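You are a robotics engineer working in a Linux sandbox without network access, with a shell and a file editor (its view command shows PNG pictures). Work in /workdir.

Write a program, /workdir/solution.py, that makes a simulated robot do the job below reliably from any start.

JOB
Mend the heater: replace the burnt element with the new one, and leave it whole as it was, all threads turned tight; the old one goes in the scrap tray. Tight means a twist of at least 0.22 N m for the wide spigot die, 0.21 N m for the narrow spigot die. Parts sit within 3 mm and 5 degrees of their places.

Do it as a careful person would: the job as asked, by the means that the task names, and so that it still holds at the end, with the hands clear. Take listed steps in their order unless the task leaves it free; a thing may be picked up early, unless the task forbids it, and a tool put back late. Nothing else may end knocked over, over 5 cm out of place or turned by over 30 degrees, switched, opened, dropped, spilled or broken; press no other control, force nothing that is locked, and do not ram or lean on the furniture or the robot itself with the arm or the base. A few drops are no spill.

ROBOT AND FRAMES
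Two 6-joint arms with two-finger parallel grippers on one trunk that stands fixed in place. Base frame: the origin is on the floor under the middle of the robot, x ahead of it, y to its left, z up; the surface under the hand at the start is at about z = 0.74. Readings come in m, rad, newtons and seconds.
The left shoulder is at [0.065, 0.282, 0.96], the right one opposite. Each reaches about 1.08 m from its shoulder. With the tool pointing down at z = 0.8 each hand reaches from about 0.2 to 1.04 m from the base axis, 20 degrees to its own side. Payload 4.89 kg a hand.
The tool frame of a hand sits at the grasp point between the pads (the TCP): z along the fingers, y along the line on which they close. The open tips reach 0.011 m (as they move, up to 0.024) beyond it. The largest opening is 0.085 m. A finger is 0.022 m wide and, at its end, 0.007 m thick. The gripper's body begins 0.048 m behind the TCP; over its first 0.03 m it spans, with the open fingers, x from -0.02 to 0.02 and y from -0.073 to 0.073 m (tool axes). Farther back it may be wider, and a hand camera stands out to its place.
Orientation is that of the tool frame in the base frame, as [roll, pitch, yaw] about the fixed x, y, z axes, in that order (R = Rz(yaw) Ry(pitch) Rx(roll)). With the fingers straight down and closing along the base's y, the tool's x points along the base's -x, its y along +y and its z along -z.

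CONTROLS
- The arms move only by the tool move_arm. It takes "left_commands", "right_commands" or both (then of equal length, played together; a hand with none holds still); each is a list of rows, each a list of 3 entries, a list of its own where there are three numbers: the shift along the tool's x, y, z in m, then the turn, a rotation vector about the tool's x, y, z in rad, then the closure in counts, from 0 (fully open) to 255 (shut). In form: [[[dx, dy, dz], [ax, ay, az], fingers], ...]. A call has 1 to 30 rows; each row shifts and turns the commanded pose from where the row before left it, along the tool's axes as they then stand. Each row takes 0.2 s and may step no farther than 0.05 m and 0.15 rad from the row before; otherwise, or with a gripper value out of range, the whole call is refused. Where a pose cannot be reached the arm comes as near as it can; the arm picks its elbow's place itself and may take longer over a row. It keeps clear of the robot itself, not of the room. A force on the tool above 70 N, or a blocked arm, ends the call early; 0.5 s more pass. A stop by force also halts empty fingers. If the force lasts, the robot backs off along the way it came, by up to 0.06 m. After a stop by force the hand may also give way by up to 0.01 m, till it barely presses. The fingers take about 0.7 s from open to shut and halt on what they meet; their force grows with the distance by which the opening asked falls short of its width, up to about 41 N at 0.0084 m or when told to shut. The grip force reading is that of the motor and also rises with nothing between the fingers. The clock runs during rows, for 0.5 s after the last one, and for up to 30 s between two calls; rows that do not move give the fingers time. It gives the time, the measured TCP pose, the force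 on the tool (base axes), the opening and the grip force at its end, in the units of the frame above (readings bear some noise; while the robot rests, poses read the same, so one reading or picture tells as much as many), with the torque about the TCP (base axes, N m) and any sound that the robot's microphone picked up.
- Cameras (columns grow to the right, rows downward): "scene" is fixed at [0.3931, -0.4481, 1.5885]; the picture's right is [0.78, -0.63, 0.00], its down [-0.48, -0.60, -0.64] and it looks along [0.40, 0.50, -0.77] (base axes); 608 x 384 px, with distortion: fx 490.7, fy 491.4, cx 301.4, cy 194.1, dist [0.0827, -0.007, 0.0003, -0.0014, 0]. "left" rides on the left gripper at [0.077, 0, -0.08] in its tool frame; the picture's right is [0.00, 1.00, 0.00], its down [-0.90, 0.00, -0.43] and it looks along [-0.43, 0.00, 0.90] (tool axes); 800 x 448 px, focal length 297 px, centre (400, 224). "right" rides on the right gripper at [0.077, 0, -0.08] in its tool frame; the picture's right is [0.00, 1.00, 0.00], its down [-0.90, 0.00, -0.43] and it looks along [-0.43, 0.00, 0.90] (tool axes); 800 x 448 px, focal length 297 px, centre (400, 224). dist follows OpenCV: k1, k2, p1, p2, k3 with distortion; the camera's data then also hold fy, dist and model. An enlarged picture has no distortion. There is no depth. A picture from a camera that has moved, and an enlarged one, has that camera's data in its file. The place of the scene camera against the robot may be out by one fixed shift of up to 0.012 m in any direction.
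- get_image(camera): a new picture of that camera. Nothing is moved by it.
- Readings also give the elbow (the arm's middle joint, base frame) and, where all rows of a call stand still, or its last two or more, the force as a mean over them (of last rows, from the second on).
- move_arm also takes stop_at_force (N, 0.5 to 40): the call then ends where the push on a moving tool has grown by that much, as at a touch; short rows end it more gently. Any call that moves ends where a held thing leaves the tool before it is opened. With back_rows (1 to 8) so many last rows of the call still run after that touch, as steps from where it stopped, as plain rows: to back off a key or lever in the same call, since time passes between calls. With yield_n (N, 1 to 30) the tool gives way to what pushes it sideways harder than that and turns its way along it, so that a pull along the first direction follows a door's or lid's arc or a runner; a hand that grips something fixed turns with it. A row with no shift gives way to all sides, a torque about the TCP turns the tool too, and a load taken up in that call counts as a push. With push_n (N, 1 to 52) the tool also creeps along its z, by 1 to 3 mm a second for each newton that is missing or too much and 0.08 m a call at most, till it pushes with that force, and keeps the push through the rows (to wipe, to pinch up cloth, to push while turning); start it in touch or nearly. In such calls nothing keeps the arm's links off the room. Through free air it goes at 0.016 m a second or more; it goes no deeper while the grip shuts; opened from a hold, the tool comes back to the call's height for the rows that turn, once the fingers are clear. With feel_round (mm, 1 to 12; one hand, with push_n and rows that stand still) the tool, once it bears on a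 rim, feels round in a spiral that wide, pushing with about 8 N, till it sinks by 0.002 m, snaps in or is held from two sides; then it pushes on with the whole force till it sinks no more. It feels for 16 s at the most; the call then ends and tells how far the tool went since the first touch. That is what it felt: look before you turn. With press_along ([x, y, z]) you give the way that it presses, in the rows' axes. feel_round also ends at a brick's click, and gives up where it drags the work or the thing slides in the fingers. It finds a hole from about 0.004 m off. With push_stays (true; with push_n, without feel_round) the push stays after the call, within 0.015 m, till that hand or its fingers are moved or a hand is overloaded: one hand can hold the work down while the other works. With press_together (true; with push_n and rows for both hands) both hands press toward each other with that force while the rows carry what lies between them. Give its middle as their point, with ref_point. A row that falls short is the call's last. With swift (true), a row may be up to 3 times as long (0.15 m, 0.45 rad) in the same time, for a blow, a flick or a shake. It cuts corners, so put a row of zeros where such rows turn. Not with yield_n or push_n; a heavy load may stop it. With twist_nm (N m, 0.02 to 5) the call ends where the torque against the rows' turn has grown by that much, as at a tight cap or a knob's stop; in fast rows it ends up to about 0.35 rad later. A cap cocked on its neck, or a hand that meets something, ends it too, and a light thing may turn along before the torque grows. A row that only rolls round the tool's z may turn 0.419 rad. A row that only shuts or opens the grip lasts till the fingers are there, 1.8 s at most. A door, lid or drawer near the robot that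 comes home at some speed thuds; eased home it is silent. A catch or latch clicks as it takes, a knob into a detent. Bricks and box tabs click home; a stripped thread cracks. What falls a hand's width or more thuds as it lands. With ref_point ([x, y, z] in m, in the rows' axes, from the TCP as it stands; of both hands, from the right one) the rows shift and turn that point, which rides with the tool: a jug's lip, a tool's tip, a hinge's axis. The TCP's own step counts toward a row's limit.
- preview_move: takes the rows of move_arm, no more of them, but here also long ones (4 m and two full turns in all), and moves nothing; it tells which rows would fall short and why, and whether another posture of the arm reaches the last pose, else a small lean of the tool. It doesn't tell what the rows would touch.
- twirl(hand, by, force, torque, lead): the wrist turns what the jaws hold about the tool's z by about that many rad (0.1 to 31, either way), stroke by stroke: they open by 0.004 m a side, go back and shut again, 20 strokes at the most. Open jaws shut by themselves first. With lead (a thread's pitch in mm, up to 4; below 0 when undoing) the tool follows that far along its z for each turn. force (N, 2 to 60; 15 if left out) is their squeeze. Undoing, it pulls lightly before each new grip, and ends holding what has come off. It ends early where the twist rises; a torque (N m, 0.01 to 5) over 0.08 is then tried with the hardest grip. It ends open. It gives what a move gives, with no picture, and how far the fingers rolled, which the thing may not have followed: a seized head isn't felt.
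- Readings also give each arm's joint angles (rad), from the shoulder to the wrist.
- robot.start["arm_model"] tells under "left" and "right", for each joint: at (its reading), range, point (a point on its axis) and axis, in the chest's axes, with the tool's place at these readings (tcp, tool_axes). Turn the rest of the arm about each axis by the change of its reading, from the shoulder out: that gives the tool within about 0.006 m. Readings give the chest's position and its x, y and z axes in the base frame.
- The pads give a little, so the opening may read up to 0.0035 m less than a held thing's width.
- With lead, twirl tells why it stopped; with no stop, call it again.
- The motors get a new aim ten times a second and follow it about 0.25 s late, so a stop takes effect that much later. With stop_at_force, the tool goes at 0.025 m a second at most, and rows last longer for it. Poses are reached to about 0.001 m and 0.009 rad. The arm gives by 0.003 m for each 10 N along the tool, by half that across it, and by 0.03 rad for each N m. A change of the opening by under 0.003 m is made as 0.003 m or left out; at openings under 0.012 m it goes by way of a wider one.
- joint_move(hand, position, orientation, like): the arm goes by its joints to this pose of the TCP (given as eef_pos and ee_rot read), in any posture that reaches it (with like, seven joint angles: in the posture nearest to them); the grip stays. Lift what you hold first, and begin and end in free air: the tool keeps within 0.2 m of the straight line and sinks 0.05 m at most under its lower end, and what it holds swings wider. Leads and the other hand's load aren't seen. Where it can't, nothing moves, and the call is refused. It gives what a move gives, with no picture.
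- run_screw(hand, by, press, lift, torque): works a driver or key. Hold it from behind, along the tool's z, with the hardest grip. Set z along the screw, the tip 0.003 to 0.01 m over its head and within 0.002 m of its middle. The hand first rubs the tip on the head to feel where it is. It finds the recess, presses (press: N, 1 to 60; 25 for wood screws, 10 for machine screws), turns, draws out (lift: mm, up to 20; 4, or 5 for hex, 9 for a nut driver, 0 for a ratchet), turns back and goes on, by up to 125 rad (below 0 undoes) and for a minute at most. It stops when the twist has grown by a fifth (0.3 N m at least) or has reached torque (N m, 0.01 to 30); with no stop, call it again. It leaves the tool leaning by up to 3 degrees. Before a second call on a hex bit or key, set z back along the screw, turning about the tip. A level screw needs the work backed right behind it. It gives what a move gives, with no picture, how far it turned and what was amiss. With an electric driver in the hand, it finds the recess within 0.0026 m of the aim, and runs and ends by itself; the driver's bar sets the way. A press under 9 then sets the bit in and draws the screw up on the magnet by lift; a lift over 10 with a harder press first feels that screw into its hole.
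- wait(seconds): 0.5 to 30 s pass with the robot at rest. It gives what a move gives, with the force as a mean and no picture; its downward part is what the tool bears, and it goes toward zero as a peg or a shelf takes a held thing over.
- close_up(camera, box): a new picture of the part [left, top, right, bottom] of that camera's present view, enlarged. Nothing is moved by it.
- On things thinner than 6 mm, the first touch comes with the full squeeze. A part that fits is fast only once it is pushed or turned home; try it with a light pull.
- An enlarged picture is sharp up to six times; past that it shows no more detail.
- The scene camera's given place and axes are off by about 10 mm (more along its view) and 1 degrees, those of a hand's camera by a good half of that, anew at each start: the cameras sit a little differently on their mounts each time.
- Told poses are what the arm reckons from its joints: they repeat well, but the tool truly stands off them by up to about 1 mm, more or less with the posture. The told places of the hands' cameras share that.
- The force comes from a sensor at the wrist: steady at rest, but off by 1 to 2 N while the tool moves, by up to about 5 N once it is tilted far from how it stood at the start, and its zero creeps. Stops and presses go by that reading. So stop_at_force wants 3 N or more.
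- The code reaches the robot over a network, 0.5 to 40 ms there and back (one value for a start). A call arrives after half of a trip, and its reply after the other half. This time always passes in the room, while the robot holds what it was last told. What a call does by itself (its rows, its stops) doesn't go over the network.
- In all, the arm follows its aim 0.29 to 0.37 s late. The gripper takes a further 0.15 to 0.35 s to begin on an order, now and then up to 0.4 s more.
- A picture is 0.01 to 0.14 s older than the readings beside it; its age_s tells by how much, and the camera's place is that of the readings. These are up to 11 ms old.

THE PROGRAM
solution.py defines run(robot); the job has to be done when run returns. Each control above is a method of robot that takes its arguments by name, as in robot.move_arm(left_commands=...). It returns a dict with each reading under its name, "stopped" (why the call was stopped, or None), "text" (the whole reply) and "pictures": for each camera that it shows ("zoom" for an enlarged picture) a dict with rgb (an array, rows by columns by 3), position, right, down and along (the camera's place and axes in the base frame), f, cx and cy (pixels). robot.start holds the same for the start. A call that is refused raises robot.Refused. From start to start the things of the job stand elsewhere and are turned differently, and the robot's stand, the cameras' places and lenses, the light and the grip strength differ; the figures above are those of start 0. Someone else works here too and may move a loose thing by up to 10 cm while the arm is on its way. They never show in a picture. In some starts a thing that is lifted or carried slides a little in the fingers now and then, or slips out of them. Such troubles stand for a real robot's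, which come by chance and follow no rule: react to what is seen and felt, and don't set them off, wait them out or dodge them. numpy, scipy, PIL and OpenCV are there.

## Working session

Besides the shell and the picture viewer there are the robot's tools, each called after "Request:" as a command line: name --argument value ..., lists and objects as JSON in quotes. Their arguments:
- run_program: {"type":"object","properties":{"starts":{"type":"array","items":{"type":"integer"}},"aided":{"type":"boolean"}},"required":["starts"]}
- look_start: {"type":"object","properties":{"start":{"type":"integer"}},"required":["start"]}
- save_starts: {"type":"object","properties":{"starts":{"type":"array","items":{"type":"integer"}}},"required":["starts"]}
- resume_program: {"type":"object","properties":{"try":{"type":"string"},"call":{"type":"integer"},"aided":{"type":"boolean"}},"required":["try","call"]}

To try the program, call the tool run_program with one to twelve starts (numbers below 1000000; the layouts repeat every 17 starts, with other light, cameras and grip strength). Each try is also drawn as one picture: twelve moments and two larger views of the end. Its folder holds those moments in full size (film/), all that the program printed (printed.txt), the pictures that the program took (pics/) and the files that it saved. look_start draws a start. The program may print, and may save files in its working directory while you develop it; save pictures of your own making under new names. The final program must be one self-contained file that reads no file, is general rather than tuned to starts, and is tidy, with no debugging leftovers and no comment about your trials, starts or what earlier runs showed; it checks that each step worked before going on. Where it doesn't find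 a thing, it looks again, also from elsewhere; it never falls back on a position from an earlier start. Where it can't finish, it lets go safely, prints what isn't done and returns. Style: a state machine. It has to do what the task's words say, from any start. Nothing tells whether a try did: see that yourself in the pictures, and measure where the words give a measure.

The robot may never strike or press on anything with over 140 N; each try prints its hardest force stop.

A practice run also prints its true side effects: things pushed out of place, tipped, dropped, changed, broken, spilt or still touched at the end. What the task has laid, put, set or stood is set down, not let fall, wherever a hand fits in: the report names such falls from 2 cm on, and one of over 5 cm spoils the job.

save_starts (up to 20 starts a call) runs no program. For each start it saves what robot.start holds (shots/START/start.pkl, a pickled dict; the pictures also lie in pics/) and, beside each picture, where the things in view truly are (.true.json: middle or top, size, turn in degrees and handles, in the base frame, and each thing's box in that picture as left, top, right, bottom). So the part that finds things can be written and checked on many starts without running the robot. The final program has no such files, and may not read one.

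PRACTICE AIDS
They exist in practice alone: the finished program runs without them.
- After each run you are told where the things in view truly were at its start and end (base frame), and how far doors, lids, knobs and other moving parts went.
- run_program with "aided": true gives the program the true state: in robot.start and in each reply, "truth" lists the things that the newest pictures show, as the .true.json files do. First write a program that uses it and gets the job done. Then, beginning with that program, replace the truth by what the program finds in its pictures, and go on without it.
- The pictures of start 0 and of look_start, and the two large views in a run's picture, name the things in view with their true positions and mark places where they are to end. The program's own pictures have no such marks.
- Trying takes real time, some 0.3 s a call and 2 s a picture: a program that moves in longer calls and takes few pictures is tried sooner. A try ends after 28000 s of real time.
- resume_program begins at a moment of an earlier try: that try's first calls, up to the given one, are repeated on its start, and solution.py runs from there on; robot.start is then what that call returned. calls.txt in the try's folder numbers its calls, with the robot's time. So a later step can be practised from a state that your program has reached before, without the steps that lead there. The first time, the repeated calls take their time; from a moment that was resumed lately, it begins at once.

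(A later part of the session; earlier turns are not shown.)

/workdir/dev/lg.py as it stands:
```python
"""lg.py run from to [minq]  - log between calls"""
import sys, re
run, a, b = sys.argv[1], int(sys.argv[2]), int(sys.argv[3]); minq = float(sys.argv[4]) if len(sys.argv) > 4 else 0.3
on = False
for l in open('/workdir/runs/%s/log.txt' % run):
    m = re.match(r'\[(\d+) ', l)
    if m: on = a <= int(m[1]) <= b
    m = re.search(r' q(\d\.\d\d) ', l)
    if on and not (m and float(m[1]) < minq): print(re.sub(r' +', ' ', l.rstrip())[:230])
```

Request:
run_program --starts '[14,4,1,7,8,9,11,16,6,12]' --aided true

```text
start 14: the program ran to its end; ended at 403 s after 204 calls; force stops 0; side effects: none; picture: runs/017_start14/film.png
truly, at the start (base frame, m): element middle [0.908, -0.249, 0.76], turned 164.0 degrees; flat plate half middle [0.734, 0.063, 0.799], turned -90.0 degrees; perforated heat shield middle [0.734, -0.028, 0.799], turned -90.0 degrees; wide spigot die middle [0.734, 0.04, 0.819], turned -90.0 degrees; narrow spigot die middle [0.734, 0.106, 0.819], turned -90.0 degrees; scrap top [0.639, 0.058, 0.754], turned 98.0 degrees; scrap tray middle [0.639, 0.058, 0.762], turned 98.0 degrees; grooved plate half middle [0.734, 0.041, 0.797], turned -90.0 degrees; rework kit board middle [0.744, 0.042, 0.765], turned -90.0 degrees
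truly, at the end (base frame, m): element middle [0.908, -0.249, 0.76], turned 164.0 degrees; flat plate half middle [0.734, 0.063, 0.799], turned -90.0 degrees; perforated heat shield middle [0.735, -0.028, 0.799], turned -90.0 degrees; wide spigot die middle [0.7, 0.167, 0.77], turned -120.0 degrees; narrow spigot die middle [0.724, 0.194, 0.765], turned -178.0 degrees; burnt element middle [0.734, 0.047, 0.796], turned -90.0 degrees; scrap top [0.638, 0.058, 0.754], turned 99.0 degrees; grooved plate half middle [0.734, 0.041, 0.797], turned -90.0 degrees; scrap tray middle [0.638, 0.058, 0.762], turned 99.0 degrees; rework kit board middle [0.744, 0.042, 0.765], turned -90.0 degrees; rework kit leaflet middle [1.026, 0.031, 0.873], turned -91.0 degrees
[177] SET_DOWN: the wide die has slipped out of the fingers
[189] PLAN: no hand can take the wide die
[191] PLAN: no hand can take the wide die
[192] PLAN: no hand can take the wide die
[193] PLAN: no hand can take the wide die
[194] PLAN: no hand can take the wide die
[195] PLAN: no hand can take the wide die
[196] PLAN: no hand can take the wide die
[197] PLAN: no hand can take the wide die
[198] PLAN: no hand can take the wide die
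[199] PLAN: no hand can take the wide die
[200] PLAN: no hand can take the wide die
[201] PLAN: no hand can take the wide die
[202] PLAN: no hand can take the wide die
[203] PLAN: no hand can take the wide die
[204] PLAN: no hand can take the wide die
[204] done: calls 204 sim 403.2 real 540

start 4: the program ran to its end; ended at 1133 s after 750 calls; force stops 0; side effects: none; picture: runs/017_start4/film.png
truly, at the start (base frame, m): element middle [0.882, -0.26, 0.76], turned 36.0 degrees; flat plate half middle [0.734, 0.063, 0.799], turned -90.0 degrees; perforated heat shield middle [0.734, -0.028, 0.799], turned -90.0 degrees; wide spigot die middle [0.734, 0.04, 0.819], turned -90.0 degrees; narrow spigot die middle [0.734, 0.106, 0.819], turned -90.0 degrees; burnt element middle [0.734, 0.047, 0.796], turned -90.0 degrees; scrap top [0.649, -0.203, 0.754], turned -90.0 degrees; scrap tray middle [0.649, -0.203, 0.762], turned -90.0 degrees; grooved plate half middle [0.734, 0.041, 0.797], turned -90.0 degrees; rework kit board middle [0.744, 0.042, 0.765], turned -90.0 degrees
truly, at the end (base frame, m): element middle [0.734, 0.048, 0.796], turned -91.0 degrees; flat plate half middle [0.734, 0.063, 0.799], turned -91.0 degrees; perforated heat shield middle [0.732, -0.028, 0.799], turned -91.0 degrees; wide spigot die middle [0.734, 0.04, 0.819], turned 179.0 degrees; narrow spigot die middle [0.735, 0.106, 0.819], turned -178.0 degrees; burnt element middle [0.65, -0.202, 0.764], turned -90.0 degrees; scrap top [0.649, -0.203, 0.754], turned -90.0 degrees; scrap tray middle [0.649, -0.203, 0.762], turned -90.0 degrees
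[266] SET_DOWN: the burnt element has slipped out of the fingers
[347] SEAT: the new element has slipped out of the fingers
[381] SEAT: the new element has slipped out of the fingers
[448] SEAT: the flat plate has slipped out of the fingers
[484] SEAT: the flat plate has slipped out of the fingers
[527] SEAT: the heat shield has slipped out of the fingers
[750] The heater is mended.
[750] done: calls 750 sim 1133.3 real 1881

start 1: the program ran to its end; ended at 443 s after 226 calls; force stops 0; side effects: none; picture: runs/017_start1/film.png
truly, at the start (base frame, m): element middle [0.747, -0.241, 0.76], turned 87.0 degrees; flat plate half middle [0.684, 0.063, 0.799], turned -90.0 degrees; perforated heat shield middle [0.684, -0.028, 0.799], turned -90.0 degrees; wide spigot die middle [0.684, 0.04, 0.819], turned -90.0 degrees; narrow spigot die middle [0.684, 0.106, 0.819], turned -90.0 degrees; burnt element middle [0.684, 0.047, 0.796], turned -90.0 degrees; scrap top [0.599, -0.203, 0.754], turned -90.0 degrees; scrap tray middle [0.599, -0.203, 0.762], turned -90.0 degrees; grooved plate half middle [0.684, 0.041, 0.797], turned -90.0 degrees; rework kit board middle [0.694, 0.042, 0.765], turned -90.0 degrees; rework kit leaflet middle [0.977, 0.079, 0.873], turned -90.0 degrees
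truly, at the end (base frame, m): element middle [0.747, -0.241, 0.76], turned 87.0 degrees; flat plate half middle [0.684, 0.063, 0.799], turned -90.0 degrees; perforated heat shield middle [0.616, -0.04, 0.761], turned -90.0 degrees; wide spigot die middle [0.58, 0.085, 0.765], turned -171.0 degrees; narrow spigot die middle [0.625, 0.176, 0.765], turned -176.0 degrees; burnt element middle [0.684, 0.047, 0.796], turned -90.0 degrees; scrap top [0.599, -0.203, 0.754], turned -90.0 degrees; grooved plate half middle [0.684, 0.041, 0.797], turned -90.0 degrees; rework kit board middle [0.694, 0.042, 0.765], turned -90.0 degrees; scrap tray middle [0.599, -0.203, 0.762], turned -90.0 degrees; rework kit leaflet middle [0.977, 0.079, 0.873], turned -90.0 degrees
[155] SET_DOWN: the wide die has slipped out of the fingers
[199] SET_DOWN: the heat shield has slipped out of the fingers
[211] PLAN: no hand can take the heat shield
[213] PLAN: no hand can take the heat shield
[215] PLAN: no hand can take the heat shield
[216] PLAN: no hand can take the heat shield
[217] PLAN: no hand can take the heat shield
[218] PLAN: no hand can take the heat shield
[219] PLAN: no hand can take the heat shield
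[220] PLAN: no hand can take the heat shield
[221] PLAN: no hand can take the heat shield
[222] PLAN: no hand can take the heat shield
[223] PLAN: no hand can take the heat shield
[224] PLAN: no hand can take the heat shield
[225] PLAN: no hand can take the heat shield
[226] PLAN: no hand can take the heat shield
[226] done: calls 226 sim 442.6 real 711

start 7: the program ran to its end; ended at 712 s after 409 calls; force stops 0; side effects: none; picture: runs/017_start7/film.png
truly, at the start (base frame, m): element middle [0.787, -0.269, 0.76], turned 53.0 degrees; flat plate half middle [0.684, 0.063, 0.799], turned -90.0 degrees; perforated heat shield middle [0.684, -0.028, 0.799], turned -90.0 degrees; wide spigot die middle [0.684, 0.04, 0.819], turned -90.0 degrees; narrow spigot die middle [0.684, 0.106, 0.819], turned -90.0 degrees; burnt element middle [0.684, 0.047, 0.796], turned -90.0 degrees; scrap top [0.599, -0.203, 0.754], turned -90.0 degrees; scrap tray middle [0.599, -0.203, 0.762], turned -90.0 degrees; grooved plate half middle [0.684, 0.041, 0.797], turned -90.0 degrees; rework kit board middle [0.694, 0.042, 0.765], turned -90.0 degrees
truly, at the end (base frame, m): element middle [0.684, 0.048, 0.796], turned -89.0 degrees; flat plate half middle [0.624, 0.077, 0.755], turned -93.0 degrees; perforated heat shield middle [0.579, -0.034, 0.761], turned -90.0 degrees; wide spigot die middle [0.579, 0.086, 0.765], turned -176.0 degrees; narrow spigot die middle [0.624, 0.175, 0.765], turned -176.0 degrees; burnt element middle [0.599, -0.201, 0.764], turned -90.0 degrees; scrap top [0.599, -0.203, 0.754], turned -90.0 degrees; grooved plate half middle [0.684, 0.041, 0.797], turned -89.0 degrees; rework kit board middle [0.694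, 0.042, 0.765], turned -90.0 degrees; scrap tray middle [0.599, -0.203, 0.762], turned -90.0 degrees; rework kit leaflet middle [0.98, 0.012, 0.873], turned -89.0 degrees
[231] SET_DOWN: the flat plate has slipped out of the fingers
[261] SET_DOWN: the flat plate has slipped out of the fingers
[388] SEAT: the flat plate has slipped out of the fingers
[396] PLAN: no hand can take the flat plate
[398] PLAN: no hand can take the flat plate
[399] PLAN: no hand can take the flat plate
[400] PLAN: no hand can take the flat plate
[401] PLAN: no hand can take the flat plate
[402] PLAN: no hand can take the flat plate
[403] PLAN: no hand can take the flat plate
[404] PLAN: no hand can take the flat plate
[405] PLAN: no hand can take the flat plate
[406] PLAN: no hand can take the flat plate
[407] PLAN: no hand can take the flat plate
[408] PLAN: no hand can take the flat plate
[409] PLAN: no hand can take the flat plate
[409] done: calls 409 sim 712.3 real 1058

start 8: the program ran to its end; ended at 1613 s after 536 calls; force stops 0; side effects: none; picture: runs/017_start8/film.png
truly, at the start (base frame, m): element middle [0.869, -0.188, 0.76], turned -116.0 degrees; flat plate half middle [0.784, 0.063, 0.799], turned -90.0 degrees; perforated heat shield middle [0.784, -0.028, 0.799], turned -90.0 degrees; wide spigot die middle [0.784, 0.04, 0.819], turned -90.0 degrees; narrow spigot die middle [0.784, 0.106, 0.819], turned -90.0 degrees; scrap top [0.699, -0.203, 0.754], turned -90.0 degrees; scrap tray middle [0.699, -0.203, 0.762], turned -90.0 degrees; grooved plate half middle [0.784, 0.041, 0.797], turned -90.0 degrees
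truly, at the end (base frame, m): element middle [0.837, -0.016, 0.768], turned -111.0 degrees; flat plate half middle [0.697, 0.228, 0.755], turned -110.0 degrees; perforated heat shield middle [0.681, -0.036, 0.761], turned -90.0 degrees; wide spigot die middle [0.68, 0.085, 0.765], turned -174.0 degrees; narrow spigot die middle [0.725, 0.175, 0.765], turned -175.0 degrees; burnt element middle [0.7, -0.203, 0.764], turned -90.0 degrees; grooved plate half middle [0.784, 0.041, 0.797], turned -90.0 degrees; rework kit board middle [0.794, 0.042, 0.765], turned -90.0 degrees; rework kit leaflet middle [1.076, 0.06, 0.873], turned -88.0 degrees; scrap tray middle [0.699, -0.203, 0.762], turned -90.0 degrees
[239] SET_DOWN: the flat plate has slipped out of the fingers
[310] SEAT: the new element has slipped out of the fingers
[342] SEAT: the new element has slipped out of the fingers
[404] TAKE_STOCK: the new element is not to be found
[461] TAKE_STOCK: the new element is not to be found
[526] PLAN: no hand can take the new element
[527] PLAN: no hand can take the new element
[528] PLAN: no hand can take the new element
[529] PLAN: no hand can take the new element
[530] PLAN: no hand can take the new element
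[531] PLAN: no hand can take the new element
[532] PLAN: no hand can take the new element
[533] PLAN: no hand can take the new element
[534] PLAN: no hand can take the new element
[535] PLAN: no hand can take the new element
[536] PLAN: no hand can take the new element
[536] done: calls 536 sim 1613.5 real 3589

start 9: the program ran to its end; ended at 1240 s after 842 calls; force stops 0; side effects: none; picture: runs/017_start9/film.png
truly, at the start (base frame, m): element middle [0.856, -0.202, 0.76], turned -17.0 degrees; flat plate half middle [0.784, 0.063, 0.799], turned -90.0 degrees; perforated heat shield middle [0.784, -0.028, 0.799], turned -90.0 degrees; wide spigot die middle [0.784, 0.04, 0.819], turned -90.0 degrees; narrow spigot die middle [0.784, 0.106, 0.819], turned -90.0 degrees; burnt element middle [0.784, 0.048, 0.796], turned -90.0 degrees; scrap top [0.699, -0.203, 0.754], turned -90.0 degrees; scrap tray middle [0.699, -0.203, 0.762], turned -90.0 degrees; grooved plate half middle [0.784, 0.041, 0.797], turned -90.0 degrees; rework kit board middle [0.794, 0.042, 0.765], turned -90.0 degrees
truly, at the end (base frame, m): element middle [0.784, 0.049, 0.796], turned -91.0 degrees; flat plate half middle [0.784, 0.064, 0.799], turned -91.0 degrees; perforated heat shield middle [0.783, -0.027, 0.799], turned -91.0 degrees; wide spigot die middle [0.784, 0.041, 0.819], turned 178.0 degrees; narrow spigot die middle [0.785, 0.107, 0.819], turned 175.0 degrees; burnt element middle [0.7, -0.202, 0.764], turned -90.0 degrees; scrap top [0.699, -0.203, 0.754], turned -90.0 degrees; scrap tray middle [0.699, -0.203, 0.762], turned -90.0 degrees
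[241] SET_DOWN: the flat plate has slipped out of the fingers
[271] SET_DOWN: the flat plate has slipped out of the fingers
[393] SEAT: the new element has slipped out of the fingers
[685] LIFT: the narrow die has slipped out of the fingers
[718] SEAT: the narrow die has slipped out of the fingers
[750] SEAT: the narrow die has slipped out of the fingers
[842] The heater is mended.
[842] done: calls 842 sim 1239.5 real 1825

start 11: the program ran to its end; ended at 560 s after 321 calls; force stops 0; side effects: rw burnt was dropped, not set down; picture: runs/017_start11/film.png
truly, at the start (base frame, m): element middle [0.791, -0.267, 0.76], turned -47.0 degrees; flat plate half middle [0.734, 0.013, 0.799], turned -90.0 degrees; perforated heat shield middle [0.734, -0.078, 0.799], turned -90.0 degrees; wide spigot die middle [0.734, -0.01, 0.819], turned -90.0 degrees; narrow spigot die middle [0.734, 0.056, 0.819], turned -90.0 degrees; scrap top [0.649, -0.253, 0.754], turned -90.0 degrees; scrap tray middle [0.649, -0.253, 0.762], turned -90.0 degrees; grooved plate half middle [0.734, -0.009, 0.797], turned -90.0 degrees; rework kit board middle [0.744, -0.008, 0.765], turned -90.0 degrees
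truly, at the end (base frame, m): element middle [0.791, -0.267, 0.76], turned -47.0 degrees; flat plate half middle [0.731, 0.207, 0.755], turned -89.0 degrees; perforated heat shield middle [0.624, -0.076, 0.761], turned -90.0 degrees; wide spigot die middle [0.645, 0.125, 0.765], turned -174.0 degrees; narrow spigot die middle [0.651, 0.046, 0.765], turned -30.0 degrees; burnt element middle [0.657, -0.245, 0.764], turned -88.0 degrees; scrap top [0.649, -0.253, 0.754], turned -90.0 degrees; scrap tray middle [0.649, -0.253, 0.762], turned -90.0 degrees; grooved plate half middle [0.735, -0.009, 0.797], turned -89.0 degrees; rework kit board middle [0.744, -0.008, 0.765], turned -90.0 degrees; rework kit leaflet middle [1.017, -0.004, 0.873], turned -90.0 degrees
[103] SET_DOWN: the narrow die has slipped out of the fingers
[137] SET_DOWN: the narrow die has slipped out of the fingers
[242] SET_DOWN: the heat shield has slipped out of the fingers
[302] SET_DOWN: the burnt element has slipped out of the fingers
[310] PLAN: no hand can take the burnt element
[311] PLAN: no hand can take the burnt element
[312] PLAN: no hand can take the burnt element
[313] PLAN: no hand can take the burnt element
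[314] PLAN: no hand can take the burnt element
[315] PLAN: no hand can take the burnt element
[316] PLAN: no hand can take the burnt element
[317] PLAN: no hand can take the burnt element
[318] PLAN: no hand can take the burnt element
[319] PLAN: no hand can take the burnt element
[320] PLAN: no hand can take the burnt element
[321] PLAN: no hand can take the burnt element
[321] done: calls 321 sim 559.7 real 806

start 16: the program ran to its end; ended at 1072 s after 694 calls; force stops 0; side effects: none; picture: runs/017_start16/film.png
truly, at the start (base frame, m): element middle [0.727, -0.271, 0.76], turned -110.0 degrees; flat plate half middle [0.684, -0.037, 0.799], turned -90.0 degrees; perforated heat shield middle [0.684, -0.128, 0.799], turned -90.0 degrees; wide spigot die middle [0.684, -0.06, 0.819], turned -90.0 degrees; narrow spigot die middle [0.684, 0.006, 0.819], turned -90.0 degrees; burnt element middle [0.684, -0.053, 0.796], turned -90.0 degrees; scrap top [0.599, -0.303, 0.754], turned -90.0 degrees; scrap tray middle [0.599, -0.303, 0.762], turned -90.0 degrees; grooved plate half middle [0.684, -0.059, 0.797], turned -90.0 degrees; rework kit board middle [0.694, -0.058, 0.765], turned -90.0 degrees
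truly, at the end (base frame, m): element middle [0.684, -0.052, 0.796], turned -91.0 degrees; flat plate half middle [0.684, -0.036, 0.799], turned -91.0 degrees; perforated heat shield middle [0.683, -0.128, 0.799], turned -91.0 degrees; wide spigot die middle [0.684, -0.06, 0.819], turned -137.0 degrees; narrow spigot die middle [0.685, 0.006, 0.819], turned -50.0 degrees; burnt element middle [0.6, -0.301, 0.764], turned -90.0 degrees; scrap top [0.599, -0.303, 0.754], turned -90.0 degrees; scrap tray middle [0.599, -0.303, 0.762], turned -90.0 degrees; bolt tub middle [0.674, 0.644, 0.755], turned -90.0 degrees; grooved plate half middle [0.684, -0.059, 0.797], turned -91.0 degrees; rework kit board middle [0.694, -0.058, 0.765], turned -90.0 degrees
[99] SET_DOWN: the narrow die has slipped out of the fingers
[194] SET_DOWN: the wide die has slipped out of the fingers
[227] SET_DOWN: the wide die has slipped out of the fingers
[334] SET_DOWN: the burnt element has slipped out of the fingers
[526] SEAT: the wide die has slipped out of the fingers
[694] The heater is mended.
[694] done: calls 694 sim 1072.3 real 1594

start 6: the program ran to its end; ended at 4498 s after 904 calls; force stops 0; side effects: none; picture: runs/017_start6/film.png
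truly, at the start (base frame, m): element middle [0.87, -0.224, 0.76], turned -179.0 degrees; flat plate half middle [0.684, 0.063, 0.799], turned -90.0 degrees; perforated heat shield middle [0.684, -0.028, 0.799], turned -90.0 degrees; wide spigot die middle [0.684, 0.04, 0.819], turned -90.0 degrees; narrow spigot die middle [0.684, 0.106, 0.819], turned -90.0 degrees; burnt element middle [0.684, 0.047, 0.796], turned -90.0 degrees; scrap top [0.697, -0.215, 0.754], turned -108.0 degrees; scrap tray middle [0.697, -0.215, 0.762], turned -108.0 degrees; grooved plate half middle [0.684, 0.041, 0.797], turned -90.0 degrees; rework kit board middle [0.694, 0.042, 0.765], turned -90.0 degrees
truly, at the end (base frame, m): element middle [0.87, -0.224, 0.76], turned -179.0 degrees; flat plate half middle [0.593, 0.272, 0.755], turned -90.0 degrees; perforated heat shield middle [0.581, -0.081, 0.761], turned -89.0 degrees; wide spigot die middle [0.556, 0.128, 0.765], turned -110.0 degrees; narrow spigot die middle [0.639, 0.149, 0.765], turned -96.0 degrees; burnt element middle [0.647, -0.122, 0.768], turned -140.0 degrees; scrap top [0.7, -0.216, 0.754], turned -109.0 degrees; scrap tray middle [0.7, -0.216, 0.762], turned -109.0 degrees; grooved plate half middle [0.685, 0.041, 0.797], turned -89.0 degrees; rework kit board middle [0.694, 0.042, 0.765], turned -90.0 degrees; rework kit leaflet middle [0.964, 0.042, 0.873], turned -90.0 degrees
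[106] SET_DOWN: the narrow die has slipped out of the fingers
[162] SET_DOWN: the wide die has slipped out of the fingers
[267] SET_DOWN: the burnt element has slipped out of the fingers
[303] SET_DOWN: the burnt element has slipped out of the fingers
[359] TAKE_STOCK: the burnt element is not to be found
[412] TAKE_STOCK: the burnt element is not to be found
[465] TAKE_STOCK: the burnt element is not to be found
[518] TAKE_STOCK: the burnt element is not to be found
[571] TAKE_STOCK: the burnt element is not to be found
[628] TAKE_STOCK: the burnt element is not to be found
[681] TAKE_STOCK: the burnt element is not to be found
[734] TAKE_STOCK: the burnt element is not to be found
[787] TAKE_STOCK: the burnt element is not to be found
[840] TAKE_STOCK: the burnt element is not to be found
[893] TAKE_STOCK: the burnt element is not to be found
[904] PLAN: no hand can take the burnt element
[904] done: calls 904 sim 4498.4 real 10105

start 12: the program ran to its end; ended at 346 s after 211 calls; force stops 0; side effects: none; picture: runs/017_start12/film.png
truly, at the start (base frame, m): element middle [0.91, -0.18, 0.76], turned -77.0 degrees; flat plate half middle [0.884, 0.063, 0.799], turned -90.0 degrees; perforated heat shield middle [0.884, -0.028, 0.799], turned -90.0 degrees; wide spigot die middle [0.884, 0.04, 0.819], turned -90.0 degrees; narrow spigot die middle [0.884, 0.106, 0.819], turned -90.0 degrees; scrap top [0.799, -0.203, 0.754], turned -90.0 degrees; scrap tray middle [0.799, -0.203, 0.762], turned -90.0 degrees; grooved plate half middle [0.884, 0.041, 0.797], turned -90.0 degrees
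truly, at the end (base frame, m): element middle [0.91, -0.18, 0.76], turned -77.0 degrees; flat plate half middle [0.884, 0.063, 0.799], turned -90.0 degrees; perforated heat shield middle [0.884, -0.028, 0.799], turned -90.0 degrees; wide spigot die middle [0.884, 0.04, 0.819], turned -90.0 degrees; narrow spigot die middle [0.884, 0.106, 0.819], turned -90.0 degrees; burnt element middle [0.884, 0.047, 0.796], turned -90.0 degrees; scrap top [0.799, -0.203, 0.754], turned -90.0 degrees; grooved plate half middle [0.884, 0.041, 0.797], turned -90.0 degrees; rework kit board middle [0.894, 0.042, 0.765], turned -90.0 degrees; scrap tray middle [0.799, -0.203, 0.762], turned -90.0 degrees; rework kit leaflet middle [1.175, 0.058, 0.873], turned -89.0 degrees
[44] CALIBRATE: the right hand has felt nothing
[57] CALIBRATE: the right camera does not make out the heater
[68] CALIBRATE: the right camera does not make out the heater
[79] CALIBRATE: the right camera does not make out the heater
[90] CALIBRATE: the right camera does not make out the heater
[101] CALIBRATE: the right camera does not make out the heater
[112] CALIBRATE: the right camera does not make out the heater
[123] CALIBRATE: the right camera does not make out the heater
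[134] CALIBRATE: the right camera does not make out the heater
[145] CALIBRATE: the right camera does not make out the heater
[156] CALIBRATE: the right camera does not make out the heater
[167] CALIBRATE: the right camera does not make out the heater
[178] CALIBRATE: the right camera does not make out the heater
[189] CALIBRATE: the right camera does not make out the heater
[200] CALIBRATE: the right camera does not make out the heater
[211] CALIBRATE: the right camera does not make out the heater
[211] done: calls 211 sim 346.4 real 322
```

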